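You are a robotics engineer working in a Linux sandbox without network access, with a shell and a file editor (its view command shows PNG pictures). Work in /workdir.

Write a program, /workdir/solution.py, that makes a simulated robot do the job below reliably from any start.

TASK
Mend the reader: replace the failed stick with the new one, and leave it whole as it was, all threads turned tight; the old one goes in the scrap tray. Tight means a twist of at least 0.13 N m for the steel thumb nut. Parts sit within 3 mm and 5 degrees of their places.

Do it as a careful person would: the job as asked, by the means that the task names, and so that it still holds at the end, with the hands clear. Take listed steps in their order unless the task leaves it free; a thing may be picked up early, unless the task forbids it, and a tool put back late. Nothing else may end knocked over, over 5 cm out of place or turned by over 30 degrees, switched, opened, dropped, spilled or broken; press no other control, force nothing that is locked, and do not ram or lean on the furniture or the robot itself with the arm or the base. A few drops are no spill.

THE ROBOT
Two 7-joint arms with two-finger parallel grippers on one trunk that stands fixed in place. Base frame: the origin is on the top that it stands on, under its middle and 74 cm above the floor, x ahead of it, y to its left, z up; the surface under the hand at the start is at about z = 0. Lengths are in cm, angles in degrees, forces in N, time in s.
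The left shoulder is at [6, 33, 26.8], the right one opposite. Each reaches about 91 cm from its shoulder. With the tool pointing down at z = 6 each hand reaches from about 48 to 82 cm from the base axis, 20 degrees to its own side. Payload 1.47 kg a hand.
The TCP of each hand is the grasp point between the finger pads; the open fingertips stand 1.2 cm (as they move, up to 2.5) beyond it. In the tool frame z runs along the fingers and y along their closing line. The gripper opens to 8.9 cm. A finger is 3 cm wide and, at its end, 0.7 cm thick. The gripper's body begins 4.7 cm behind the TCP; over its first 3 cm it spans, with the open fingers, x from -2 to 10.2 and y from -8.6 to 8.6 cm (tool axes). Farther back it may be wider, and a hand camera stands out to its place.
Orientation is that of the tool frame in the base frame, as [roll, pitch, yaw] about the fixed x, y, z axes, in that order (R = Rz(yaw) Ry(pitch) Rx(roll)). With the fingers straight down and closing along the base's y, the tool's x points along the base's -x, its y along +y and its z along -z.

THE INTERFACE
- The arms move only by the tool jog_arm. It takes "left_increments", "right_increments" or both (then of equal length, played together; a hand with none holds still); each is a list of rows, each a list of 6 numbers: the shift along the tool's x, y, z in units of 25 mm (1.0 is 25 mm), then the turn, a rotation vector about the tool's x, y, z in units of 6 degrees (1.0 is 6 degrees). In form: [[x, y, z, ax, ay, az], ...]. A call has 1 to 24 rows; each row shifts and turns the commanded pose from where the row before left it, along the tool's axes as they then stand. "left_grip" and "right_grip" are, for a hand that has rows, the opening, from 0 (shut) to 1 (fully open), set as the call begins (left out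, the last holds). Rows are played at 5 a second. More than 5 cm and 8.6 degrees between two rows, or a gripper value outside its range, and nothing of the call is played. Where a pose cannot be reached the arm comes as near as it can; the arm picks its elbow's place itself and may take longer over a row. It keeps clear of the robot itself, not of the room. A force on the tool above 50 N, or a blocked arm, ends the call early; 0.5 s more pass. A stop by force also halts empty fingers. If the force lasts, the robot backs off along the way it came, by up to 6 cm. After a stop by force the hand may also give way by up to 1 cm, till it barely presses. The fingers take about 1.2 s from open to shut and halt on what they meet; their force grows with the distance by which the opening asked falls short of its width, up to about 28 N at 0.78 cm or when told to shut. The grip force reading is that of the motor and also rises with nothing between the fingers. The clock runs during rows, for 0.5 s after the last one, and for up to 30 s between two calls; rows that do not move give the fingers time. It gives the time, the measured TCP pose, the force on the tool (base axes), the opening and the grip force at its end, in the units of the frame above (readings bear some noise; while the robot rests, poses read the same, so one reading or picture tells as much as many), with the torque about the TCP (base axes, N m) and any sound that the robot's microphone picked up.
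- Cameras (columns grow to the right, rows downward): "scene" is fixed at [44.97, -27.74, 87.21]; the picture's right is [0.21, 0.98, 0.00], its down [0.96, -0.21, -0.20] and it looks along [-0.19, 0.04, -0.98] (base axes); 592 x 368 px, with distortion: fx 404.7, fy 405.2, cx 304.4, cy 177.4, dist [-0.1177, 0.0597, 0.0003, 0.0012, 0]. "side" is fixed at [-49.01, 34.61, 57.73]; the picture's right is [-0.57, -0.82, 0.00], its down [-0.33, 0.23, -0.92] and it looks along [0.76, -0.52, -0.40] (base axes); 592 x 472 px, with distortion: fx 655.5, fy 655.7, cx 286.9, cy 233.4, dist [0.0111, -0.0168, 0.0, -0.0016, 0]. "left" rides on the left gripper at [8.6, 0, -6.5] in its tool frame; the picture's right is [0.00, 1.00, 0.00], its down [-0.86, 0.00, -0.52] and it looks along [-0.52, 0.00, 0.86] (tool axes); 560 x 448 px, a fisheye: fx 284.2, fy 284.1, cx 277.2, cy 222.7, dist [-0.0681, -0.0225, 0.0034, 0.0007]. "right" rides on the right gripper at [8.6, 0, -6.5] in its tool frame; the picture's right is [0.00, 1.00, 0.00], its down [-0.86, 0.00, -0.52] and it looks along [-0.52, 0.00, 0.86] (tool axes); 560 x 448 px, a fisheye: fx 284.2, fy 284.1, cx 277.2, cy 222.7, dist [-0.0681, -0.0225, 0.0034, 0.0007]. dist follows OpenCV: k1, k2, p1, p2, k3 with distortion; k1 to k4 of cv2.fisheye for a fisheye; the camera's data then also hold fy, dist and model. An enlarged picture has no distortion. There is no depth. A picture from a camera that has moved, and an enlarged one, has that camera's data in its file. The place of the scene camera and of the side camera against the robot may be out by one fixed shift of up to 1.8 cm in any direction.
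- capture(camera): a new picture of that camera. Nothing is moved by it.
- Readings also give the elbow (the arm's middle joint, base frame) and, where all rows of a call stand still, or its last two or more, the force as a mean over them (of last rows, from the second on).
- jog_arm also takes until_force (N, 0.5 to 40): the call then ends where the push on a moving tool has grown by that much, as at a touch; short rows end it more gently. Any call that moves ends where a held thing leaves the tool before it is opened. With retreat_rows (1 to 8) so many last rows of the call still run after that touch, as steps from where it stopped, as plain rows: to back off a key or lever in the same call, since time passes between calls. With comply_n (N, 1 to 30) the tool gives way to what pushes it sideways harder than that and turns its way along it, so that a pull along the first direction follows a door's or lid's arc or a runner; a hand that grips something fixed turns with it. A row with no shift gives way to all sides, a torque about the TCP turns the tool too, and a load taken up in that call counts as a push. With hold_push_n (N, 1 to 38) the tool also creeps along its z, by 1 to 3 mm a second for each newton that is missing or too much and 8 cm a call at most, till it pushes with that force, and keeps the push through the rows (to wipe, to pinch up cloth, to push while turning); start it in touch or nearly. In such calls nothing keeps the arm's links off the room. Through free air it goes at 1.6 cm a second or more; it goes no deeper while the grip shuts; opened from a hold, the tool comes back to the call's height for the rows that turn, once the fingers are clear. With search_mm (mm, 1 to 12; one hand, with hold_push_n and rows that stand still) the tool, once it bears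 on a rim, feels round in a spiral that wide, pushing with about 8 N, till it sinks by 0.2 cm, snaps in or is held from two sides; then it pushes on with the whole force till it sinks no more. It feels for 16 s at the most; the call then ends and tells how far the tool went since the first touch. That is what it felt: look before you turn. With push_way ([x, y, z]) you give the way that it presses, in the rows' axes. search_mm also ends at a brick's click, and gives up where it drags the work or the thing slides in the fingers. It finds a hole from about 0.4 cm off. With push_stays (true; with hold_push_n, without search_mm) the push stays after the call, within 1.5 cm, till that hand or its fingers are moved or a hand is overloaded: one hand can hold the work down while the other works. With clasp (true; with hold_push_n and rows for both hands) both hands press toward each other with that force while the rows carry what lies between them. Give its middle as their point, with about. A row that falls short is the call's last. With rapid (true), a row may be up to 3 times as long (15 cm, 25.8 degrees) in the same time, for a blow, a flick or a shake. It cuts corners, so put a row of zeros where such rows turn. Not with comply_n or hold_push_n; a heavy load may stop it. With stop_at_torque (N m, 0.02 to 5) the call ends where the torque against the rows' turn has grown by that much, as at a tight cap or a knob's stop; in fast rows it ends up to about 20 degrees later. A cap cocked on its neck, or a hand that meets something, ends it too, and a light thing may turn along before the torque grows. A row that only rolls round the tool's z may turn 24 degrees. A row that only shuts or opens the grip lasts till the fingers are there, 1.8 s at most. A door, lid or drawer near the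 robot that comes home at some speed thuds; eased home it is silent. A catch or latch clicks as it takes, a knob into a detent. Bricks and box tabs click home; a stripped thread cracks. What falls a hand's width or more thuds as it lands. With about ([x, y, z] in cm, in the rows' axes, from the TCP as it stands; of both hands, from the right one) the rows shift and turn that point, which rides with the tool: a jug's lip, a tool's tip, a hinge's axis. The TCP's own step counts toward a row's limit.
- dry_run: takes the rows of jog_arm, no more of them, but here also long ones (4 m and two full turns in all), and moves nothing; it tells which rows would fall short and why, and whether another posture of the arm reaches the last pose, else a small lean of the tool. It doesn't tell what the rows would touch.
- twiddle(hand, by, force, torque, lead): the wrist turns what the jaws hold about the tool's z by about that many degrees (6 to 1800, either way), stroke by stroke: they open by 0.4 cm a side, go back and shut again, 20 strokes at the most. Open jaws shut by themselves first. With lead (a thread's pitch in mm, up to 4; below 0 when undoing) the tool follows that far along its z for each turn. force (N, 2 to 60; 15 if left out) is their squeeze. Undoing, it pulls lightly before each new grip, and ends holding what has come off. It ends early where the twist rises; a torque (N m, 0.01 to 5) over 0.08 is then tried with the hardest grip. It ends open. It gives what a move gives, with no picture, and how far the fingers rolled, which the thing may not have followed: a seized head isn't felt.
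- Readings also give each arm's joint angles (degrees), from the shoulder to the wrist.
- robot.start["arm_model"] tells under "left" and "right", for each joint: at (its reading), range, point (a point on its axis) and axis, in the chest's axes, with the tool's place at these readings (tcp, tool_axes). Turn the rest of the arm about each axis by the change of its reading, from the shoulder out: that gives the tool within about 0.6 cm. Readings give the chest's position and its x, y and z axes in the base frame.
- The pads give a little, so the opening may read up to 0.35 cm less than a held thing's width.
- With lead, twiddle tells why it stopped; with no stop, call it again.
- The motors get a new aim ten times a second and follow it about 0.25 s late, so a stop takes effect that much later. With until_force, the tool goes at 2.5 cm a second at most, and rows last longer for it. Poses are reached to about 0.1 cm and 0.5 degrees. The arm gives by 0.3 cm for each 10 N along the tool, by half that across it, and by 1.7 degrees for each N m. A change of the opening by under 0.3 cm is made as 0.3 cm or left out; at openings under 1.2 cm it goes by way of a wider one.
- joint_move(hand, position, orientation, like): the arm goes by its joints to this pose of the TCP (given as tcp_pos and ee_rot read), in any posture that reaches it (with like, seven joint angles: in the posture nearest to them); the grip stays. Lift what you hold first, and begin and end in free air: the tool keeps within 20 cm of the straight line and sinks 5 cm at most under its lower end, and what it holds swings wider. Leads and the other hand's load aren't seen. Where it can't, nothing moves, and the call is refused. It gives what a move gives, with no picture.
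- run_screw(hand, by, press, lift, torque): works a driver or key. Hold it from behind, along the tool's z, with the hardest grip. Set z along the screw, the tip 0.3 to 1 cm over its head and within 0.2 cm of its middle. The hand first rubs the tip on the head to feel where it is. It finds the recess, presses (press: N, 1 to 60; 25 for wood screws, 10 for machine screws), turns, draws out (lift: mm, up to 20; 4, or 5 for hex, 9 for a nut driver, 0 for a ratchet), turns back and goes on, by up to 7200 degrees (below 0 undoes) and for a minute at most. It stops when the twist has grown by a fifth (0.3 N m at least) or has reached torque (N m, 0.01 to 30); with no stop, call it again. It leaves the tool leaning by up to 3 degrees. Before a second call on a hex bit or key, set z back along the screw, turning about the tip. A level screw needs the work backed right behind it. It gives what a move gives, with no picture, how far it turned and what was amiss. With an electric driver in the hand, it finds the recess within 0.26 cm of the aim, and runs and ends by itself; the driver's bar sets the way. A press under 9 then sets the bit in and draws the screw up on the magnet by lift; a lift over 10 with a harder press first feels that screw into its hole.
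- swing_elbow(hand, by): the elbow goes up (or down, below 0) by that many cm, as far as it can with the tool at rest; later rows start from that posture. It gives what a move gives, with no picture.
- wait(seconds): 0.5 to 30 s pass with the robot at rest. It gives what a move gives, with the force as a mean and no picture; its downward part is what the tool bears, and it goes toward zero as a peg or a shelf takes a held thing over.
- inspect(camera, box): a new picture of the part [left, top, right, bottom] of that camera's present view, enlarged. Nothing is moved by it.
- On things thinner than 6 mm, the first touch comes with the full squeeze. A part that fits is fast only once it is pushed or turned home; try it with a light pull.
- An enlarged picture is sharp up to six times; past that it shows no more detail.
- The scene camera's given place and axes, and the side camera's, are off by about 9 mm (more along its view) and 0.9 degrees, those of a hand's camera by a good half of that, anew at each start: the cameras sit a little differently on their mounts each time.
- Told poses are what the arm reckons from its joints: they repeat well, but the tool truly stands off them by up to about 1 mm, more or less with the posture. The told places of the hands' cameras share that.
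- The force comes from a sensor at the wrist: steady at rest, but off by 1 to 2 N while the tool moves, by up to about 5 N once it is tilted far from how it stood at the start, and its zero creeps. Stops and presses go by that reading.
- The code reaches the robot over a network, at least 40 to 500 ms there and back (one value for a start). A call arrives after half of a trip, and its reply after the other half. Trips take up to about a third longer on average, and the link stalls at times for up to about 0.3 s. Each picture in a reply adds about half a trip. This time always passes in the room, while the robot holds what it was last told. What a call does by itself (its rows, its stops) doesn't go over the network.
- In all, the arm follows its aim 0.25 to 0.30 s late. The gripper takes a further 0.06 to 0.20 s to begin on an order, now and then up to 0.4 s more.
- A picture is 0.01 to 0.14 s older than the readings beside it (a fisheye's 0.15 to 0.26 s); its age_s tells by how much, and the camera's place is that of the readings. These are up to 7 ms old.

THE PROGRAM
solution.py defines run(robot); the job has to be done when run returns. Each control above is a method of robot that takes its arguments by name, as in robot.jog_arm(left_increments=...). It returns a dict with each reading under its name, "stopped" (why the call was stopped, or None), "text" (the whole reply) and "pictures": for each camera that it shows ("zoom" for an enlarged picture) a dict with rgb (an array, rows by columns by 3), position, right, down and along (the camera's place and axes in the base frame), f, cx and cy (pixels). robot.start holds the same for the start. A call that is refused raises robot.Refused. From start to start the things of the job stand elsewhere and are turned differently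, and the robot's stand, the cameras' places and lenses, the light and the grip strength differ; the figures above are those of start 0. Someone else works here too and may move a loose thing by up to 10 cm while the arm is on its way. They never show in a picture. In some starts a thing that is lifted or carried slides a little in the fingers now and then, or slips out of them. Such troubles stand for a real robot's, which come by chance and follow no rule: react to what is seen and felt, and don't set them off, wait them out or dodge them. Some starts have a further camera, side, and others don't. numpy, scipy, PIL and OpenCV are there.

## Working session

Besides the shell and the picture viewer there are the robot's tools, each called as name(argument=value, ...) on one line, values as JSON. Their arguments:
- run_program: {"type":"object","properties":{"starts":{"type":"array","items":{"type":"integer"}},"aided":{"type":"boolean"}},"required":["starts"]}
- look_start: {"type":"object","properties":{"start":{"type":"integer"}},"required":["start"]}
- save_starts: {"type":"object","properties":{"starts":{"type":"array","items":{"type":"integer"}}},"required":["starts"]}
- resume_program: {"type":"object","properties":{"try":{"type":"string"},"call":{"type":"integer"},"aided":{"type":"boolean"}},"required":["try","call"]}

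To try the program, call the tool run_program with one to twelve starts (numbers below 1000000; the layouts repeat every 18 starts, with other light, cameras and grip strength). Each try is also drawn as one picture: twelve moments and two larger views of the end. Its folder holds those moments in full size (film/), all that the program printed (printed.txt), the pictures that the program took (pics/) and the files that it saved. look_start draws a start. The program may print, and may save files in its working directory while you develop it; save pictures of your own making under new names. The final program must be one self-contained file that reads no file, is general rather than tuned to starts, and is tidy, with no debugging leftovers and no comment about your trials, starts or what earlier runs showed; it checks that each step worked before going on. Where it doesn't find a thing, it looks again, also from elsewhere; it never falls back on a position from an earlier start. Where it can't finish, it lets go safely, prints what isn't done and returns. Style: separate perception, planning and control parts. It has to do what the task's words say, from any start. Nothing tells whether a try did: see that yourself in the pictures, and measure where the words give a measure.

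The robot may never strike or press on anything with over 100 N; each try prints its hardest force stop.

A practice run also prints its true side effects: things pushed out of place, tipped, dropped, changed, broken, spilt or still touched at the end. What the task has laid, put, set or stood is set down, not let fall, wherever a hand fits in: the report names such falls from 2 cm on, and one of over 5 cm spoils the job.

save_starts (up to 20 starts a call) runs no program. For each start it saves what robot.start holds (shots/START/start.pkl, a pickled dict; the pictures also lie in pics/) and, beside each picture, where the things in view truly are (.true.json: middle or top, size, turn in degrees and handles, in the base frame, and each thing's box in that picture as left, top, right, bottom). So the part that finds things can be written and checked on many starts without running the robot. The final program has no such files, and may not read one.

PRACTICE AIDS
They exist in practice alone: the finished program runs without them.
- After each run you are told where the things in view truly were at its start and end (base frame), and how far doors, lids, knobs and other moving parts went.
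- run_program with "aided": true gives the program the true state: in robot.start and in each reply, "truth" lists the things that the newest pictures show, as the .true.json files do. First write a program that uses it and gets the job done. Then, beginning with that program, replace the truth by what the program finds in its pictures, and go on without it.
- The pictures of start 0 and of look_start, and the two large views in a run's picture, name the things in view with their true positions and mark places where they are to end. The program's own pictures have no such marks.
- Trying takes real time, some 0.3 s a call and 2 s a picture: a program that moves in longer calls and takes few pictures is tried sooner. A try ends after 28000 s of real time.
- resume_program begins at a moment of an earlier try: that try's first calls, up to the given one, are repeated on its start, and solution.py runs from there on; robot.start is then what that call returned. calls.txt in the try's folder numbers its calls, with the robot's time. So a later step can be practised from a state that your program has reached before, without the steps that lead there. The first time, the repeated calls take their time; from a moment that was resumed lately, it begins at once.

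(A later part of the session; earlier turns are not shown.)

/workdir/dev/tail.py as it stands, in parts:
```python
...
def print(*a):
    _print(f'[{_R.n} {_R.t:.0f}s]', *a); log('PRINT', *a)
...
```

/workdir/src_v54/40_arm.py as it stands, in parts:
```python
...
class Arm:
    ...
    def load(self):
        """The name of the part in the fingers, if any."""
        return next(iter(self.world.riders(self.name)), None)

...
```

```bash
cd /workdir && cat dev/build.py && cat dev/tail.py && ls dev
```

```text
"""python3 dev/build.py final | [run=025_start1 step=5 stop=9 probe=/path no_let_go=1]"""
import sys,glob,pickle
parts=[open(f).read().strip('\n') for f in sorted(glob.glob('/workdir/src/*.py'))]
text='\n\n\n'.join(parts)+'\n'
if sys.argv[1:]!=['final']:
    cfg={k:(int(v) if v.isdigit() else v) for k,v in (a.split('=') for a in sys.argv[1:])}
    if 'run' in cfg:
        cfg['run']=glob.glob('/workdir/runs/%03d*'%cfg['run'] if isinstance(cfg['run'],int) else '/workdir/runs/'+cfg['run'])[0].split('/')[-1]
        st=pickle.load(open(f"/workdir/runs/{cfg['run']}/state_{cfg['step']:02d}.pkl",'rb'))
        print('resume',cfg['run'],'call',st['n'],'t',st['t'],[l.strip() for l in open(f"/workdir/runs/{cfg['run']}/calls.txt") if l.split()[0]==str(st['n'])])
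    text+=f'\nCONFIG = {cfg!r}\n'+open('/workdir/dev/tail.py').read()
compile(text,'solution.py','exec'); open('/workdir/solution.py','w').write(text)


# ---------------------------------------------------------------- DEV TAIL (not in the final build)
import os, pickle, json, time, traceback
np.set_printoptions(precision=2, suppress=True, linewidth=200)
_LOG = None; _R = None; _print = print
TRUE = {"reader": "reader base", "hood": "fan hood", "heat sink": "heat sink", "plug": "retaining plug", "old stick": "failed stick",
        "new stick": "new stick", "tray": "scrap tray", "first nut": "steel thumb nut", "second nut": "steel thumb nut"}
MIDDLE = {"reader": (0, 0, 1.95), "hood": (0, 0, 1.2), "heat sink": (0, 0, .85), "plug": (0, 0, .22), "old stick": (-.28, 0, .4),
          "new stick": (-.28, 0, .4), "tray": (0, 0, 1.1), "first nut": (0, 0, .55), "second nut": (0, 0, .55)}
def log(*a):
    _LOG.write(f'{_R.n:4d} {_R.t:6.1f} ' + ' '.join(str(x) for x in a) + '\n'); _LOG.flush()
def print(*a):
    _print(f'[{_R.n} {_R.t:.0f}s]', *a); log('PRINT', *a)
def vs_truth(name, pose):
    T = [t for t in (_R.truth or []) if t['name'] == TRUE[name] and 'centre' in t]
    if not T: return ''
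    c = carry(pose, MIDDLE[name]); t = min(T, key=lambda t: np.linalg.norm(c - t['centre']))
    dy = wrap(2 * (yaw_of(pose) - t['yaw'] + 90 * ('stick' in name))) / 2
    return f"ERR {c - t['centre']} yaw {dy:.1f} tilt {t['tilt']}"
class Proxy:
    def __init__(s, robot):
        s.robot, s.Refused, s.n, s.t, s.truth, s.last = robot, robot.Refused, 0, robot.start['time_s'], robot.start.get('truth'), dict(robot.start)
        s.start = robot.start
    def __getattr__(s, name):
        def call(**k):
            s.n += 1
            try: r = getattr(s.robot, name)(**k)
            except s.Refused as e:
                log('REFUSED', name, e); raise
            s.t = r.get('time_s', s.t); s.truth = r.get('truth') or s.truth
            s.last.update({a: b for a, b in r.items() if a not in ('pictures', 'truth')})
            hands = [h for h in HANDS if h + '_increments' in k or k.get('hand') == h]
            for h in hands:
                rows = np.array(k.get(h + '_increments', [[0] * 6])) * Arm.ROW_UNITS
                opts = {a: (round(b * 8.9, 2) if a.endswith('grip') else b) for a, b in k.items() if not a.endswith('increments') and a not in ('hand', 'position', 'orientation', 'like', 'push_way')}
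                log(' ', name[:5], h[0], len(rows), rows.sum(0), *[f'{a.split("_")[-1]}={b}' for a, b in opts.items()], '->', r[h + '_tcp_pos'], r[h + '_ee_rot'], 'F', r[h + '_force'], 'T', r[h + '_wrist_torque'], 'w', r[h + '_grip_width'],
                    ('q ' + str(np.round(r[h + '_joint angles']).astype(int)) if np.abs(rows[:, :3]).sum() > 5 or name == 'joint_move' else ''), ('HEARD ' + str(r['heard'])) if r.get('heard') else '', ('STOP ' + r['stopped'][:110]) if r.get('stopped') else '')
            if not hands and name == 'wait': log('  wait', *[(r[h + '_force'], r[h + '_wrist_torque']) for h in HANDS], r.get('heard') or '')
            elif not hands and r.get('heard'): log('  HEARD', r['heard'])
            return r
        return call
def overlay(view, shape, pose, tag, others=()):
    o = Outline(view, shape, pose, 3, others); im = np.ascontiguousarray(view.rgb[:, :, ::-1])
    if len(o.points):
        e, s = o.nearest_edges(np.zeros(len(o.points)), 1.5); tol = max(1., .03 * view.scale(place_of(pose)))
        for p, ee, ss in zip(o.pixels, e, s):
            cv2.circle(im, tuple(int(v) for v in p * 16), 18, (0, 255, 0) if abs(ee) < tol and ss > .35 else (0, 0, 255), -1, cv2.LINE_AA, 4)
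    cv2.putText(im, f'{_R.n} {tag}', (3, 16), 0, .55, (0, 255, 255), 2)
    cv2.imwrite(f'o_{_R.n:04d}.jpg', im)
_views = {}
def _keep(view, **k):
    pickle.dump(dict(lens=view.lens, png=cv2.imencode('.png', view.rgb)[1], pose=view.pose, tool=view.tool, truth=_R.truth, places=dict(_JOB.world.places),
                     screens=[(s.normals, s.offsets) for s in view.screens if isinstance(s, Solid)], **k), open(f'v_{_R.n:04d}.pkl', 'wb'))
_view = Scout.view
def _v(self, arm, points=None):
    v = _views['last'] = _view(self, arm, points); return v
Scout.view = _v
_rate = Scout.rate
def _r(self, arm, name, guess, focus=None):
    rating, pose = _rate(self, arm, name, guess, focus)
    log('RATE', name, arm and arm.name, f'{rating:.2f}', place_of(pose), f'yaw {yaw_of(pose):.1f}', 'moved', between(guess, pose), vs_truth(name, pose))
    overlay(_views['last'], self.world.shape(name), pose, f'{name} {rating:.2f}', self.world.solids(without=[name, *self.world.riders(name)]))
    _keep(_views['last'], kind='rate', name=name, guess=guess, result=pose)
    return Sighting(rating, pose)
Scout.rate = _r
_refit = Scout.refit
def _f(self, arm, name, *spans):
    _views['fits'] = []; before = self.world.pose(name); ok = _refit(self, arm, name, *spans); pose = self.world.pose(name)
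    fit = min(_views['fits'], key=lambda f: apart(f.pose, pose)[0]) if ok else _views['fit']
    log('REFIT', name, 'on', self.world.parent(name), ok, f'rating {fit.found:.2f}', 'moved', between(before, fit.pose), vs_truth(name, fit.pose))
    overlay(_views['last'], SHAPES[name], fit.pose, f'refit {name} {fit.found:.2f}', self.world.solids(without=[name]))
    _keep(_views['last'], kind='refit', name=name, guess=before, result=fit.pose, spans=spans)
    return ok
Scout.refit = _f
_fit_fallen = fit_fallen
def fit_fallen(views, shape, guess, others, random):
    t = time.process_time(); rating, pose = _fit_fallen(views, shape, guess, others, random); name = next(n for n, s in FALLEN_SHAPES.items() if s is shape)
    if rating > 0.4 or len(views) > 1: log('FALLEN', name, len(views), f'{rating:.2f}', place_of(pose), f'yaw {yaw_of(pose):.1f} lean {lean_of(pose):.1f}', vs_truth(name, pose))
    if _views.get('best', (0, 0))[0] != _R.n or rating > _views['best'][1]:
        _views['best'] = _R.n, rating
        overlay(views[-1], shape, pose, f'fallen {name} {rating:.2f}', others); _keep(views[-1], kind='fallen', name=name, guess=guess, result=pose)
    return Sighting(rating, pose)
_search_fallen = search_fallen
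def search_fallen(view, name, middle, reach, height_at, count):
    r = _search_fallen(view, name, middle, reach, height_at, count)
    if count > 1:
        _keep(view, kind='search', name=name, middle=middle, reach=reach)
        log('SEARCH_FALLEN', name, middle, len(r), [(t['centre'], t['tilt']) for t in _R.truth or [] if t['name'] == TRUE[name] and 'centre' in t])
    return r
_jog = Arm.jog; _carries = collections.Counter(); _armed = {}
def _j(self, steps, opening=None, **options):
    if self.load and self.load in _armed and len(steps) > 5:
        share = _armed.pop(self.load); k = max(2, int(share * len(steps))); _jog(self, steps[:k]); log('INJECT DROP', self.load, place_of(self.world.pose(self.load)))
        w = GRASPS[self.load].width
        for width in (w + 1.6, w + 1.6, w - 1):
            self.call('jog_arm', **{self.name + '_increments': [[0] * 6], self.name + '_grip': width / 8.9})
        self.track(self.aim, 'the held thing left the tool'); return 'left'
    return _jog(self, steps, opening, **options)
Arm.jog = _j
_carry_to = Handler.carry_to
def _c(self, arm, places, swing=0.0):
    _carries[arm.load] += 1
    for item in str(_CFG.get('drop', '')).split(','):
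        f = item.split(':')
        if len(f) == 4 and os.getcwd().endswith('start' + f[0]) and f[1] == arm.load and int(f[2]) == _carries[arm.load]: _armed[arm.load] = float(f[3])
    return _carry_to(self, arm, places, swing)
Handler.carry_to = _c
_best_fit = best_fit
def best_fit(*a, **k):
    r = _best_fit(*a, **k); _views['fit'] = Fit(r[1], 0, r[0]); _views.setdefault('fits', []).append(_views['fit']); return r
_fit_mount = fit_mount
def fit_mount(views, shape, poses, mount):
    r = _fit_mount(views, shape, poses, mount)
    log('MOUNT', len(views), between(mount, r[0]), f'miss {r[2]:.2f}', place_of(r[1]), yaw_of(r[1]).round(2), vs_truth('reader', r[1])); return r
def _trace(cls, name, show=lambda a, r: ''):
    f = getattr(cls, name)
    def g(self, *a, **k):
        t = time.process_time()
        try: r = f(self, *a, **k)
        except Failure as e:
            log('FAIL in', name, e); raise
        log(name.upper(), show(a, r), f'cpu {time.process_time() - t:.1f}'); return r
    setattr(cls, name, g)
_trace(Planner, 'route', lambda a, r: (a[0], place_of(a[1]), f'top {max(p[2, 3] for p in r[0]):.1f} cost {r[1]:.1f}'))
_trace(Planner, 'approach', lambda a, r: (r[1].round(), f'{r[2]:.1f}'))
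_trace(Planner, 'choose_visit', lambda a, r: r); _trace(Planner, 'choose_pair', lambda a, r: r)
for _n in ('come_down', 'close_on', 'set_down', 'thread_on', 'slide_on', 'confirm', 'move_part'): _trace(Handler, _n, lambda a, r: r)
_trace(Job, 'start_nut', lambda a, r: (r, round(_JOB.height_over(*a), 2), [(t['centre'], t['tilt']) for t in _R.truth or [] if t['name'] == 'steel thumb nut']))
_trace(Handler, 'drag', lambda a, r: a)
for _n in ('loosen', 'run_down', 'join_in', 'press_plug', 'plug_holds'): _trace(Job, _n, lambda a, r: r)
_trace(Mover, 'travel', lambda a, r: r or 'BLOCKED')
for _n in ('find', 'discover', 'find_fallen'): _trace(Scout, _n, lambda a, r: a[-1])
_trace(Scout, 'locate', lambda a, r: r or 'MOVED')
for _n in ('urge', 'bear'): _trace(Arm, _n, lambda a, r: (r, [(h, x.push) for h, x in _JOB.arms.items() if not x.at_rest]))
def _floor_png(job):
    f = job.floor; im = np.zeros((*f.grid.shape, 3), np.uint8); im[f.known] = 90; im[f.clutter] = (0, 0, 200)
    im[..., 1] = np.maximum(im[..., 1], np.clip(f.terrain(job.world) * 25, 0, 255)); cv2.imwrite('floor.png', im.transpose(1, 0, 2))
def _state(job):
    return dict(places=dict(job.world.places), floor={k: getattr(job.floor, k) for k in ('known', 'clutter', 'heights')}, n=_R.n, t=_R.t, last=dict(_R.last), aims={h: a.aim for h, a in job.arms.items()},
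                arms={h: (a.mount, a.at_rest) for h, a in job.arms.items()}, extra={k: v for k, v in job.__dict__.items() if k not in ('world', 'floor', 'arms', 'planner', 'parking', 'overhead', 'robot', 'fallen')})
_Job = Job
class Job(_Job):
    def __init__(self, robot):
        global _JOB
        _JOB = self; super().__init__(robot); self.first_step = 0
        if _STATE:
            self.world.places.update(_STATE['places']); self.floor.__dict__.update(_STATE['floor']); self.__dict__.update(_STATE['extra'])
            for h, a in self.arms.items():
                a.mount, a.at_rest = _STATE['arms'][h]; a.camera.doubt = self.overhead.doubt = 0; a.read(_STATE['last']); a.aim = _STATE.get('aims', {}).get(h, a.pose)
            self.first_step = _CFG['step']
    def steps(self):
        def wrapped(i, label, step):
            def go():
                os.path.exists(f'state_{i:02d}.pkl') or pickle.dump(_state(self), open(f'state_{i:02d}.pkl', 'wb')); log('=====', i, label); _print(f'== {i} [{_R.n} {_R.t:.0f}s] {label}')
                if i >= _CFG.get('stop', 99): raise SystemExit
                if i == _CFG.get('probe_step', self.first_step) and _CFG.get('probe') and os.getcwd().endswith(str(_CFG.get('probe_start', ''))):
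                    exec(open(_CFG['probe']).read(), dict(globals(), job=self, robot=_R))
                step(); _floor_png(self)
            return go
        return [(label, wrapped(i, label, step)) for i, (label, step) in enumerate(super().steps())][self.first_step:]
    def let_go(self):
        log(traceback.format_exc())
        if not _CFG.get('no_let_go'): super().let_go()
_run = run
def run(robot):
    global _LOG, _R, _STATE, _CFG
    _CFG = CONFIG; _LOG = open('log.txt', 'w'); _R = Proxy(robot); _STATE = None
    if robot.start['time_s'] > 0:
        d = '/workdir/runs/' + _CFG['run']; _R.start = pickle.load(open(d + '/start.pkl', 'rb')); _STATE = pickle.load(open(f"{d}/state_{_CFG['step']:02d}.pkl", 'rb')); _R.n = _STATE['n']; _R.last = dict(_STATE['last'])
        assert abs(_STATE['t'] - robot.start['time_s']) < 12, (_STATE['t'], robot.start['time_s'])
    pickle.dump(dict(_R.start), open('start.pkl', 'wb')); t = time.time()
    try: _run(_R)
    except SystemExit: pass
    except Exception: log(traceback.format_exc()); _print(traceback.format_exc()[-1500:])
    _print(f'END calls {_R.n} sim {_R.t:.0f} real {time.time() - t:.0f} cpu {time.process_time():.0f}')
__pycache__
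build.py
ed.py
ev.sh
flips.py
lg.sh
lib.py
m.png
m1.py
m2.pkl
m2.png
m2.py
measure.py
mont.py
mount_r1.pkl
nuts.py
offline.py
p_dry.py
p_twist.py
prof.py
raw.py
scenes0.png
scenes1.png
shapes0.py
t_180.py
t_184.py
t_184b.py
t_body.py
t_clear.py
t_col.py
t_drag.py
t_fallen.py
t_fgrasp.py
t_fill.py
t_floor.py
t_fold.py
t_gaps.py
t_hand.py
t_over.py
t_pair.py
t_park.py
t_plan.py
t_plug.py
t_plug2.py
t_plug3.py
t_reach.py
t_refit.py
t_regress.py
t_search.py
t_sep.py
t_table.py
t_views.py
tail.py
truth.py
undefined.py
views.py
wig.py
```

```bash
cd /workdir && ls start0/pics; python3 -c "
import json,glob
f=sorted(glob.glob('shots/*/pics/*scene*.true.json')+glob.glob('shots/*/*scene*.true.json'))
print(len(f),f[:2])
d=json.load(open(f[0]))
print(type(d)); 
for t in (d if isinstance(d,list) else d.get('things',d)):
    if 'steel' in str(t): print(t)
"
```

```text
000_left.json
000_left.png
000_right.json
000_right.png
000_scene.json
000_scene.png
000_side.json
000_side.png
18 ['shots/0/pics/000_scene.true.json', 'shots/1/pics/000_scene.true.json']
<class 'dict'>
{'name': 'steel thumb nut', 'centre': [24.2, -10.0, 3.5], 'size': [2.2, 2.2, 1.1], 'yaw': -44.0, 'tilt': 0, 'foot_top_z': [2.9, 4.0], 'box': [367, 131, 377, 142]}
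{'name': 'steel thumb nut', 'centre': [35.8, -21.1, 3.5], 'size': [2.2, 2.2, 1.1], 'yaw': -44.0, 'tilt': 0, 'foot_top_z': [2.9, 4.0], 'box': [329, 195, 340, 206]}
```

```bash
cd /workdir && cat dev/p_twist.py; grep -l "TWIST\|p_twist" runs/*/solution.py runs/*/log.txt 2>/dev/null | head; 
```

```text
def go(job, robot):
    mode = int(os.getcwd().split('start')[-1]) % 4
    arm, start = job.grab_nut('first nut', -1)
    back = start @ turn(z=-47)
    def yaw():
        robot.capture(camera=arm.name)
        t = min([t for t in robot.truth if t['name'] == 'steel thumb nut'], key=lambda t: np.linalg.norm(np.array(t['centre']) - place_of(arm.pose)))
        r = [t['yaw'] for t in robot.truth if t['name'] == 'reader base']
        return t['yaw'], t['centre'][2], r
    def show(tag): print(tag, 'roll %.1f' % between(start, arm.pose)[5], 'Tz', arm.torque[2], 'w', arm.opening, 'nut', yaw(), arm.heard)
    def goto(p):
        arm.grip(2.8); arm.move(p, pace=1)
    def slow(way, n, step):
        arm.grip(1.1); show('grip')
        for k in range(n):
            arm.jog([[0, 0, 0, 0, 0, way * step]] + [STILL] * 3); show('slow %d' % way)
    def tw(**k):
        r = robot.twiddle(hand=arm.name, **k); arm.read(r); arm.aim = arm.pose
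        print('TWIDDLE', k, r['text'].split('time_s')[0][:500].replace('\n', ' | '), r['stopped']); show('after')
    show('begin')
    if mode == 0:
        slow(-1, 15, 3); goto(start); job.stroke(arm, -1); show('undone'); goto(back)
        slow(1, 15, 3); goto(back); slow(1, 15, 3); goto(back); slow(1, 15, 3)
        for k in range(4):
            goto(back); job.stroke(arm, 1, 12, 1.0); show('full stroke')
        goto(start); slow(-1, 15, 3)
    if mode == 1:
        for T in (.13, .16, .2, .25, .3, .35, .4, .5, .7):
            for k in range(2):
                goto(back); s = job.stroke(arm, 1, 12, 1.0, stop_at_torque=T); show(f'T {T} {bool(s)}')
        for T in (.1, .13, .16, .2, .25, .3, .35, .4, .5):
            goto(start); s = job.stroke(arm, -1, 12, 1.0, stop_at_torque=T); show(f'undo T {T} {bool(s)}')
    if mode == 2:
        job.stroke(arm, -1); show('undone'); goto(start); job.stroke(arm, -1); show('undone')
        for T in (.13, .13, .13, .13, .16, .2, .25, .3, .4, .6):
            goto(back); tw(by=40, torque=T, lead=1.0)
    if mode == 3:
        job.stroke(arm, -1); show('undone'); goto(start); job.stroke(arm, -1); show('undone')
        for k in range(7):
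            goto(back); job.stroke(arm, 1); show('soft fast stroke')
        for k in range(3):
            goto(back); job.stroke(arm, 1, 2, 1.0); show('hard fast stroke')
        goto(start); slow(-1, 15, 3)
    raise SystemExit
go(job, robot)
runs/030_start19/solution.py
runs/031_start20/solution.py
runs/031_start21/solution.py
runs/031_start22/solution.py
runs/031_start23/solution.py
runs/032_start19/solution.py
runs/032_start20/solution.py
runs/032_start21/solution.py
runs/032_start22/solution.py
```

```bash
cd /workdir && for r in 031_start20 031_start21; do echo "--- $r"; grep -v "^==" runs/$r/printed.txt | cut -c1-110 | sed 's/\[[0-9]* [0-9]*s\] //' | awk '{printf "%s | ", $0} NR%2==0{print ""}' | head -60; done
```

```text
--- 031_start20
CONFIRM plug True [ 0.06  0.02 -0.   -0.   -0.   -0.  ] | STICK [ 0.01  0.01 -0.02  0.    0.47  0.01] | 
SLIDE True pop [1.2 0.6 2.5] | STICK [-0.53 -0.01  0.06  0.   -0.08  0.06] | 
CONFIRM old stick True [-0.02 -0.01  0.   -0.01 -0.1  -0.07] | CONFIRM new stick True [0.71 0.03 0.03 0.01 0.1  0.36] | 
CONFIRM new stick True [-0.    0.    0.01  0.01  0.03  0.02] | SLIDE True snap [2.4 7.  4.3] | 
STICK [ 0.04  0.02 -0.02  0.01  0.07 -0.03] | PLUG True snap [-5.1  7.5 20.5] -0.17386395119982212 | 
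CONFIRM plug True [ 0.03  0.01 -0.    0.02 -0.01  0.  ] | CONFIRM heat sink True [-0.   -0.04  0.01  0.   -0.04 -0.26] | 
CONFIRM hood True [ 0.    0.01 -0.    0.01 -0.02 -0.09] | CONFIRM first nut True [ 0.05 -0.02 -0.   -0.   -0.02 -0.  ] | 
TIGHTEN 0 None [0.13 0.14 0.01] [ 0.   -0.   -0.01 -0.15  0.06 47.03] | TIGHTEN 1 None [ 0.11  0.15 -0.03] [ 0.02  0.   -0.   -0.15  0.06 47.03] | 
TIGHTEN 2 None [0.1  0.14 0.03] [ 0.03 -0.01  0.04 -0.11 -0.03 46.93] | TIGHTEN 3 None [0.11 0.19 0.  ] [ 0.03 -0.01  0.02 -0.07 -0.12 46.83] | 
TIGHTEN 4 None [0.09 0.11 0.  ] [ 0.03 -0.01  0.04  0.03 -0.08 47.23] | TIGHTEN 5 None [0.11 0.22 0.01] [ 0.05 -0.01 -0.06 -0.32  0.21 47.13] | 
TIGHTEN 6 None [0.03 0.17 0.03] [ 0.01 -0.03 -0.02 -0.19  0.16 47.23] | TIGHTEN 7 None [0.08 0.18 0.03] [ 0.02 -0.02  0.04 -0.15  0.06 47.33] | 
TIGHTEN 8 None [0.08 0.14 0.03] [ 0.04 -0.02 -0.   -0.11 -0.03 47.13] | TIGHTEN 9 None [0.1  0.16 0.03] [-0.   -0.07  0.03  0.03 -0.08 47.03] | 
TIGHTEN 10 None [0.14 0.2  0.03] [-0.01 -0.06  0.04  0.12 -0.04 47.23] | TIGHTEN 11 None [0.08 0.17 0.02] [ 0.01 -0.03  0.06 -0.24  0.02 47.13] | 
TIGHTEN 12 None [0.16 0.13 0.01] [-0.01  0.01  0.01 -0.29 -0.11 46.83] | TIGHTEN 13 None [ 0.12  0.2  -0.01] [ 0.01  0.01 -0.05 -0.29 -0.11 47.13] | 
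TIGHTEN 14 None [0.16 0.11 0.  ] [ 0.03  0.01 -0.   -0.24  0.02 47.03] | TIGHTEN 15 None [ 0.1   0.1  -0.02] [ 0.01  0.01  0.01 -0.11 -0.03 46.93] | 
TIGHTEN 16 None [ 0.13  0.1  -0.02] [ 0.04  0.02 -0.03 -0.11 -0.03 47.03] | TIGHTEN 17 None [0.13 0.12 0.02] [ 0.06  0.04 -0.01 -0.15  0.07 47.53] | 
TIGHTEN 18 None [0.12 0.14 0.02] [ 0.   -0.03  0.01 -0.15  0.06 47.23] | TIGHTEN 19 None [ 0.18  0.18 -0.01] [ 0.02 -0.01  0.03 -0.01  0.01 46.83] | 
TIGHTEN 20 None [ 0.12  0.16 -0.03] [ 0.03  0.02 -0.04  0.03 -0.08 47.03] | TIGHTEN 21 None [0.07 0.23 0.01] [ 0.01  0.01 -0.02 -0.09  0.2  47.13] | 
TIGHTEN 22 None [0.12 0.13 0.02] [ 0.01  0.01 -0.01 -0.05  0.11 47.33] | TIGHTEN 23 None [0.1  0.14 0.01] [ 0.01 -0.01  0.05 -0.05  0.11 47.03] | 
TIGHTEN 24 None [ 0.16  0.13 -0.02] [ 0.02 -0.02  0.07 -0.01  0.01 46.93] | TIGHTEN 25 None [ 0.11  0.14 -0.03] [ 0.03  0.    0.03 -0.07 -0.12 47.03] | 
TIGHTEN 26 None [0.12 0.12 0.01] [ 0.03 -0.01  0.05 -0.06 -0.12 47.23] | TIGHTEN 27 None [ 0.16  0.15 -0.02] [ 0.03 -0.02  0.09 -0.19  0.16 47.33] | 
TIGHTEN 28 None [ 0.11  0.13 -0.02] [ 0.02 -0.05  0.03 -0.28  0.12 47.23] | TIGHTEN 29 None [ 0.12  0.16 -0.02] [ 0.03 -0.02  0.05 -0.24  0.02 47.03] | 
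TIGHTEN 30 None [ 0.11  0.09 -0.03] [ 0.04 -0.01  0.08 -0.24  0.02 46.83] | TIGHTEN 31 None [ 0.12  0.16 -0.02] [ 0.02 -0.02 -0.03 -0.01  0.01 47.03] | 
TIGHTEN 32 None [ 0.06  0.12 -0.02] [ 0.05 -0.02  0.04 -0.11 -0.03 47.13] | TIGHTEN 33 None [0.1  0.12 0.02] [ 0.04 -0.03  0.03  0.03 -0.08 47.03] | 
TIGHTEN 34 None [0.06 0.12 0.01] [ 0.02 -0.07  0.01 -0.14  0.3  47.63] | TIGHTEN 35 None [0.13 0.12 0.01] [ 0.03 -0.06  0.03 -0.15  0.06 47.13] | 
TIGHTEN 36 None [0.08 0.16 0.01] [-0.04  0.03  0.03 -0.11 -0.03 46.83] | TIGHTEN 37 None [0.18 0.12 0.02] [-0.04  0.07 -0.02 -0.42  0.17 47.13] | 
TIGHTEN 38 None [0.19 0.11 0.01] [-0.02  0.07  0.02 -0.34 -0.02 47.13] | TIGHTEN 39 None [ 0.13  0.17 -0.04] [-0.    0.09  0.04 -0.34 -0.02 47.23] | 
TIGHTEN 40 None [ 0.15  0.18 -0.02] [-0.02  0.04 -0.02 -0.39 -0.15 46.93] | TIGHTEN 41 None [0.12 0.09 0.02] [-0.01  0.06  0.03 -0.15  0.06 47.33] | 
TIGHTEN 42 None [ 0.14  0.13 -0.01] [-0.04  0.04 -0.02 -0.01  0.01 47.13] | TIGHTEN 43 None [ 0.13  0.09 -0.02] [-0.04  0.04  0.01 -0.01  0.01 46.93] | 
TIGHTEN 44 None [ 0.13  0.11 -0.01] [-0.02  0.01  0.04  0.03 -0.08 47.33] | TIGHTEN 45 stopped in row 13 (left hand): the torque grew by the amount asked; the commanded pose  | 
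TIGHTEN 46 stopped in row 5 (left hand): the torque grew by the amount asked; the commanded pose i | TIGHTEN 47 stopped in row 5 (left hand): the torque grew by the amount asked; the commanded pose i | 
TIGHTEN 48 stopped in row 5 (left hand): the torque grew by the amount asked; the commanded pose i | TIGHTEN 49 stopped in row 5 (left hand): the torque grew by the amount asked; the commanded pose i | 
TIGHTEN 50 stopped in row 5 (left hand): the torque grew by the amount asked; the commanded pose i | TIGHTEN 51 stopped in row 5 (left hand): the torque grew by the amount asked; the commanded pose i | 
TIGHTEN 52 stopped in row 6 (left hand): the torque grew by the amount asked; the commanded pose i | TIGHTEN 53 stopped in row 6 (left hand): the torque grew by the amount asked; the commanded pose i | 
TIGHTEN 54 stopped in row 6 (left hand): the torque grew by the amount asked; the commanded pose i | TIGHTEN 55 stopped in row 6 (left hand): the torque grew by the amount asked; the commanded pose i | 
TIGHTEN 56 stopped in row 6 (left hand): the torque grew by the amount asked; the commanded pose i | TIGHTEN 57 stopped in row 13 (left hand): the torque grew by the amount asked; the commanded pose  | 
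TIGHTEN 58 stopped in row 6 (left hand): the torque grew by the amount asked; the commanded pose i | TIGHTEN 59 stopped in row 9 (left hand): the torque grew by the amount asked; the commanded pose i | 
TIGHTEN 60 stopped in row 4 (left hand): the torque grew by the amount asked; the commanded pose i | CONFIRM first nut True [ 0.02 -0.02 -0.   -0.   -0.    0.  ] | 
TW 0 0.56 0.28 0.05 [ 0.4 -0.3  0.2] None | TW 1 1.06 0.68 0.06 [ 0.9 -0.1  0.3] None | 
TW 2 1.56 0.98 -0.02 [0.2 1.1 2.2] None | TW 3 2.06 1.78 -0.04 [0.2 0.6 0.2] None | 
TW 4 2.56 2.08 -0.04 [-0.4  3.9  1.9] None | TW 5 3.06 2.78 0.04 [-0.4  3.5  1.3] None | 
TW 6 3.56 3.08 0.04 [-1.3  2.2  0.4] None | TW 7 4.06 3.58 0.0 [-2.   2.6  1.6] None | 
TW 8 4.56 4.08 -0.03 [-2.2  2.2  0.8] None | TW 9 5.06 4.78 0.06 [-2.2  1.8  0.2] None | 
TW 10 5.56 5.08 -0.03 [-0.1 -0.4 -0.3] None | TW 11 6.06 5.68 0.01 [-2.   1.3 -0.1] None | 
TW 12 6.56 6.08 -0.04 [-2.2  1.6 -0.1] None | TW 13 7.06 6.68 0.05 [0.  0.7 0.4] None | 
TW 14 7.56 7.28 -0.03 [-2.2  2.5  2.5] None | TW 15 8.06 7.88 -0.02 [-2.1  1.9  0.7] None | 
TW 16 8.56 8.28 -0.12 [-0.1  0.   0. ] None | TW 17 9.06 8.78 -0.1 [-2.3  2.5  2.1] None | 
TW 18 9.56 9.08 -0.09 [-2.1  2.6  1.4] None | TW 19 10.06 9.69 -0.13 [-0.3  0.8  0.3] None | 
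TW 20 10.56 10.18 -0.11 [1.6 3.4 1.8] None | TW 21 11.06 10.88 -0.13 [-1.5  2.9  1.7] None | 
TW 22 11.56 11.38 -0.14 [0.1 0.9 0.9] None | TW 23 12.06 11.88 -0.13 [ 0.7 -0.5 -0.2] None | 
TW 24 12.56 12.38 -0.17 [-0.7  3.9  1.8] None | TW 25 13.06 12.78 -0.14 [-0.4  1.2  0.6] None | 
TW 26 13.56 13.28 -0.1 [-2.   1.3  0. ] None | TW 27 14.06 13.78 -0.16 [-0.5  0.6  0.1] None | 
TW 28 14.56 14.28 -0.14 [0.6 0.5 1.2] None | TW 29 15.06 14.88 -0.17 [-2.1  2.2  2.5] None | 
TW 30 15.56 15.38 -0.2 [-0.1  0.1 -0.1] None | TW 31 16.06 15.98 -0.12 [-1.6  1.3  0. ] None | 
TW 32 16.56 16.48 -0.21 [-0.7  0.4  0.6] None | TW 33 17.06 17.08 -0.12 [ 0.6 -0.2  0.1] None | 
TW 34 17.56 17.58 -0.22 [1.4 2.6 0.7] None | TW 35 18.06 17.68 -0.17 [ 2.3  1.4 -0.1] None | 
TW 36 18.56 18.28 -0.22 [0.7 0.8 1.2] None | TW 37 19.06 18.88 -0.23 [-1.9  2.2  1.9] None | 
TW 38 19.56 19.48 -0.18 [ 0.4 -0.6  0.2] None | TW 39 20.06 20.08 -0.24 [0.5 0.4 1.5] None | 
UN 0 19.58 19.88 -0.24 [ 1.4 -1.3 -0.2] None | UN 1 19.08 19.28 -0.27 [ 0.2 -0.3  0.3] None | 
UN 2 18.58 18.88 -0.22 [ 1.1 -1.3 -0.1] None | UN 3 18.08 18.28 -0.25 [0.6 0.6 1.3] None | 
--- 031_start21
CONFIRM plug True [-0.05 -0.   -0.    0.02 -0.   -0.  ] | STICK [-0.02 -0.05 -0.04 -0.06 -0.31 -0.02] | 
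SLIDE True pop [ 0.2  0.3 -0.3] | STICK [-0.33 -0.05 -0.01  0.   -0.14  0.06] | 
SLIDE True None [-0.2 -3.  -0.2] | STICK [-0.58 -0.02 -0.02 -0.01 -0.19  0.09] | 
the old stick slipped out of the fingers; looking for it | Could not put the old stick in the tray: the old stick is nowhere to be seen. | 
Not done: put the old stick in the tray; lay the new stick in; push the new stick home; push the pl | END calls 586 sim 998 real 1038 cpu 66 | 
```

```bash
cd /workdir && for r in 032_start20 032_start21; do echo "--- $r"; grep -v "^==" runs/$r/printed.txt | sed 's/\[[0-9]* [0-9]*s\] //; s/ roll//; s/ nut (/ /; s/, 3\.[0-9], \[.*//; s/ w / w/' | cut -c1-70 | awk '{printf "%s | ", $0} NR%4==0{print ""}' | head -40; echo; done; grep -n "TW" runs/031_start20/solution.py | head -5
```

```text
--- 032_start20
begin -0.0 Tz 0.0 w3.19 -131.0 | grip -0.0 Tz 0.03 w2.21 -131.0 | slow -1 -2.9 Tz -0.04 w2.16 -131.0 | slow -1 -5.9 Tz -0.05 w2.16 -131.0 | 
slow -1 -8.7 Tz -0.12 w2.11 -129.0 | slow -1 -11.9 Tz -0.07 w2.11 -126.0 | slow -1 -15.0 Tz -0.02 w2.11 -123.0 | slow -1 -17.8 Tz -0.05 w2.11 -120.0 | 
slow -1 -21.0 Tz 0.01 w2.11 -117.0 | slow -1 -24.1 Tz 0.01 w2.11 -114.0 | slow -1 -26.8 Tz 0.03 w2.11 -111.0 | slow -1 -29.9 Tz -0.05 w2.21 -123.0 | 
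slow -1 -32.9 Tz -0.06 w2.21 -120.0 | slow -1 -36.0 Tz -0.06 w2.21 -117.0 | slow -1 -38.8 Tz -0.04 w2.21 -114.0 | slow -1 -42.0 Tz -0.01 w2.21 -111.0 | 
slow -1 -44.7 Tz -0.03 w2.21 -108.0 | undone -47.2 Tz 0.02 w2.11 -61.0 | grip -47.1 Tz 0.0 w2.11 -62.0 | slow 1 -43.9 Tz 0.02 w2.11 -65.0 | 
slow 1 -41.1 Tz 0.02 w2.11 -68.0 | slow 1 -37.9 Tz 0.01 w2.11 -71.0 | slow 1 -35.1 Tz 0.01 w2.11 -74.0 | slow 1 -32.1 Tz 0.01 w2.11 -76.0 | 
slow 1 -29.1 Tz 0.02 w2.11 -79.0 | slow 1 -26.1 Tz 0.01 w2.11 -82.0 | slow 1 -23.2 Tz 0.02 w2.11 -85.0 | slow 1 -20.2 Tz 0.0 w2.11 -88.0 | 
slow 1 -17.2 Tz 0.0 w2.11 -91.0 | slow 1 -14.2 Tz 0.02 w2.11 -94.0 | slow 1 -11.2 Tz -0.01 w2.11 -97.0 | slow 1 -8.3 Tz 0.03 w2.11 -100.0 | 
slow 1 -5.3 Tz 0.02 w2.11 -103.0 | slow 1 -2.2 Tz 0.02 w2.11 -106.0 | grip -46.9 Tz -0.01 w2.21 -106.0 | slow 1 -43.7 Tz -0.02 w2.21 -110.0 | 
slow 1 -41.0 Tz -0.09 w2.16 -131.0 | slow 1 -38.0 Tz 0.19 w2.11 -132.0 | slow 1 -35.1 Tz 0.17 w2.11 -134.0 | slow 1 -32.3 Tz 0.2 w2.11 -136.0 | 
slow 1 -29.2 Tz 0.19 w2.11 -138.0 | slow 1 -26.2 Tz 0.17 w2.16 -140.0 | slow 1 -23.3 Tz 0.3 w2.16 -142.0 | slow 1 -20.1 Tz 0.19 w2.16 -143.0 | 
slow 1 -17.1 Tz 0.24 w2.21 -143.0 | slow 1 -14.0 Tz 0.18 w2.21 -143.0 | slow 1 -11.2 Tz 0.07 w2.21 -143.0 | slow 1 -8.0 Tz 0.07 w2.21 -143.0 | 
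slow 1 -5.0 Tz 0.1 w2.21 -143.0 | slow 1 -1.8 Tz 0.09 w2.16 -143.0 | grip -46.9 Tz 0.01 w2.21 -143.0 | slow 1 -44.1 Tz 0.1 w2.21 -143.0 | 
slow 1 -41.2 Tz 0.19 w2.21 -143.0 | slow 1 -37.9 Tz 0.11 w2.21 -143.0 | slow 1 -35.1 Tz 0.13 w2.21 -143.0 | slow 1 -31.8 Tz 0.05 w2.16 -143.0 | 
slow 1 -28.8 Tz 0.03 w2.16 -143.0 | slow 1 -26.2 Tz 0.18 w2.11 -143.0 | slow 1 -23.3 Tz 0.23 w2.16 -144.0 | slow 1 -20.1 Tz 0.17 w2.16 -144.0 | 
slow 1 -17.2 Tz 0.15 w2.16 -144.0 | slow 1 -14.1 Tz 0.15 w2.21 -144.0 | slow 1 -11.2 Tz 0.22 w2.21 -144.0 | slow 1 -8.0 Tz 0.12 w2.21 -144.0 | 
slow 1 -5.0 Tz 0.12 w2.21 -144.0 | slow 1 -1.9 Tz 0.03 w2.16 -144.0 | full stroke -0.0 Tz -0.01 w2.16 -144.0 | full stroke 0.1 Tz 0.07 w2.16 -144.0 | 
full stroke 0.3 Tz 0.04 w2.16 -145.0 | full stroke -0.2 Tz 0.08 w2.16 -145.0 | grip 0.4 Tz -0.01 w2.16 -145.0 | slow -1 -2.2 Tz -0.13 w2.16 -144.0 | 
slow -1 -5.5 Tz -0.12 w2.21 -144.0 | slow -1 -8.7 Tz -0.12 w2.21 -144.0 | slow -1 -11.6 Tz -0.15 w2.21 -144.0 | slow -1 -14.6 Tz -0.08 w2.21 -144.0 | 
slow -1 -17.7 Tz -0.06 w2.16 -144.0 | slow -1 -20.6 Tz 0.04 w2.16 -144.0 | slow -1 -23.7 Tz -0.14 w2.11 -144.0 | slow -1 -26.5 Tz -0.12 w2.11 -144.0 | 
slow -1 -29.5 Tz -0.14 w2.16 -144.0 | slow -1 -32.3 Tz -0.26 w2.16 -142.0 | slow -1 -35.7 Tz -0.14 w2.16 -138.0 | slow -1 -38.6 Tz -0.12 w2.16 -135.0 | 
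slow -1 -41.8 Tz -0.1 w2.16 -132.0 | slow -1 -44.7 Tz -0.07 w2.16 -129.0 | END calls 243 sim 339 real 531 cpu 14 | 
--- 032_start21
begin -0.0 Tz 0.0 w3.19 -93.0 | T 0.13 True -40.5 Tz -0.1 w2.13 -92.0 | T 0.13 True -41.6 Tz -0.11 w2.13 -92.0 | T 0.16 True -38.9 Tz -0.1 w2.13 -94.0 | 
T 0.16 True -39.4 Tz -0.16 w2.13 -93.0 | T 0.2 True -35.6 Tz -0.19 w2.13 -96.0 | T 0.2 True -35.3 Tz -0.18 w2.13 -96.0 | T 0.25 True -30.7 Tz -0.15 w2.13 -100.0 | 
T 0.25 True -29.0 Tz -0.15 w2.13 -101.0 | T 0.3 True -24.3 Tz -0.1 w2.16 -104.0 | T 0.3 True -23.9 Tz -0.1 w2.16 -104.0 | T 0.35 False -0.1 Tz 0.03 w2.16 -106.0 | 
T 0.35 False -0.1 Tz 0.0 w2.16 -106.0 | T 0.4 False 0.2 Tz 0.03 w2.16 -106.0 | T 0.4 False -0.2 Tz 0.01 w2.16 -107.0 | T 0.5 False -0.0 Tz 0.06 w2.16 -107.0 | 
T 0.5 False 0.2 Tz 0.09 w2.16 -107.0 | T 0.7 False 0.2 Tz 0.08 w2.16 -107.0 | T 0.7 False -0.0 Tz 0.03 w2.16 -107.0 | undo T 0.1 True -0.0 Tz 0.09 w2.16 -107.0 | 
undo T 0.13 True -0.4 Tz 0.04 w2.16 -107.0 | undo T 0.16 True -0.2 Tz 0.06 w2.16 -107.0 | undo T 0.2 True -0.1 Tz 0.06 w2.16 -107.0 | undo T 0.25 True -1.0 Tz 0.07 w2.16 -107.0 | 
undo T 0.3 True -28.6 Tz 0.13 w2.13 -104.0 | undo T 0.35 False -46.9 Tz -0.01 w2.16 -58.0 | undo T 0.4 False -47.0 Tz -0.01 w2.21 -11.0 | undo T 0.5 False -47.0 Tz -0.02 w2.13 36.0 | 
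END calls 164 sim 264 real 331 cpu 14 | 
```

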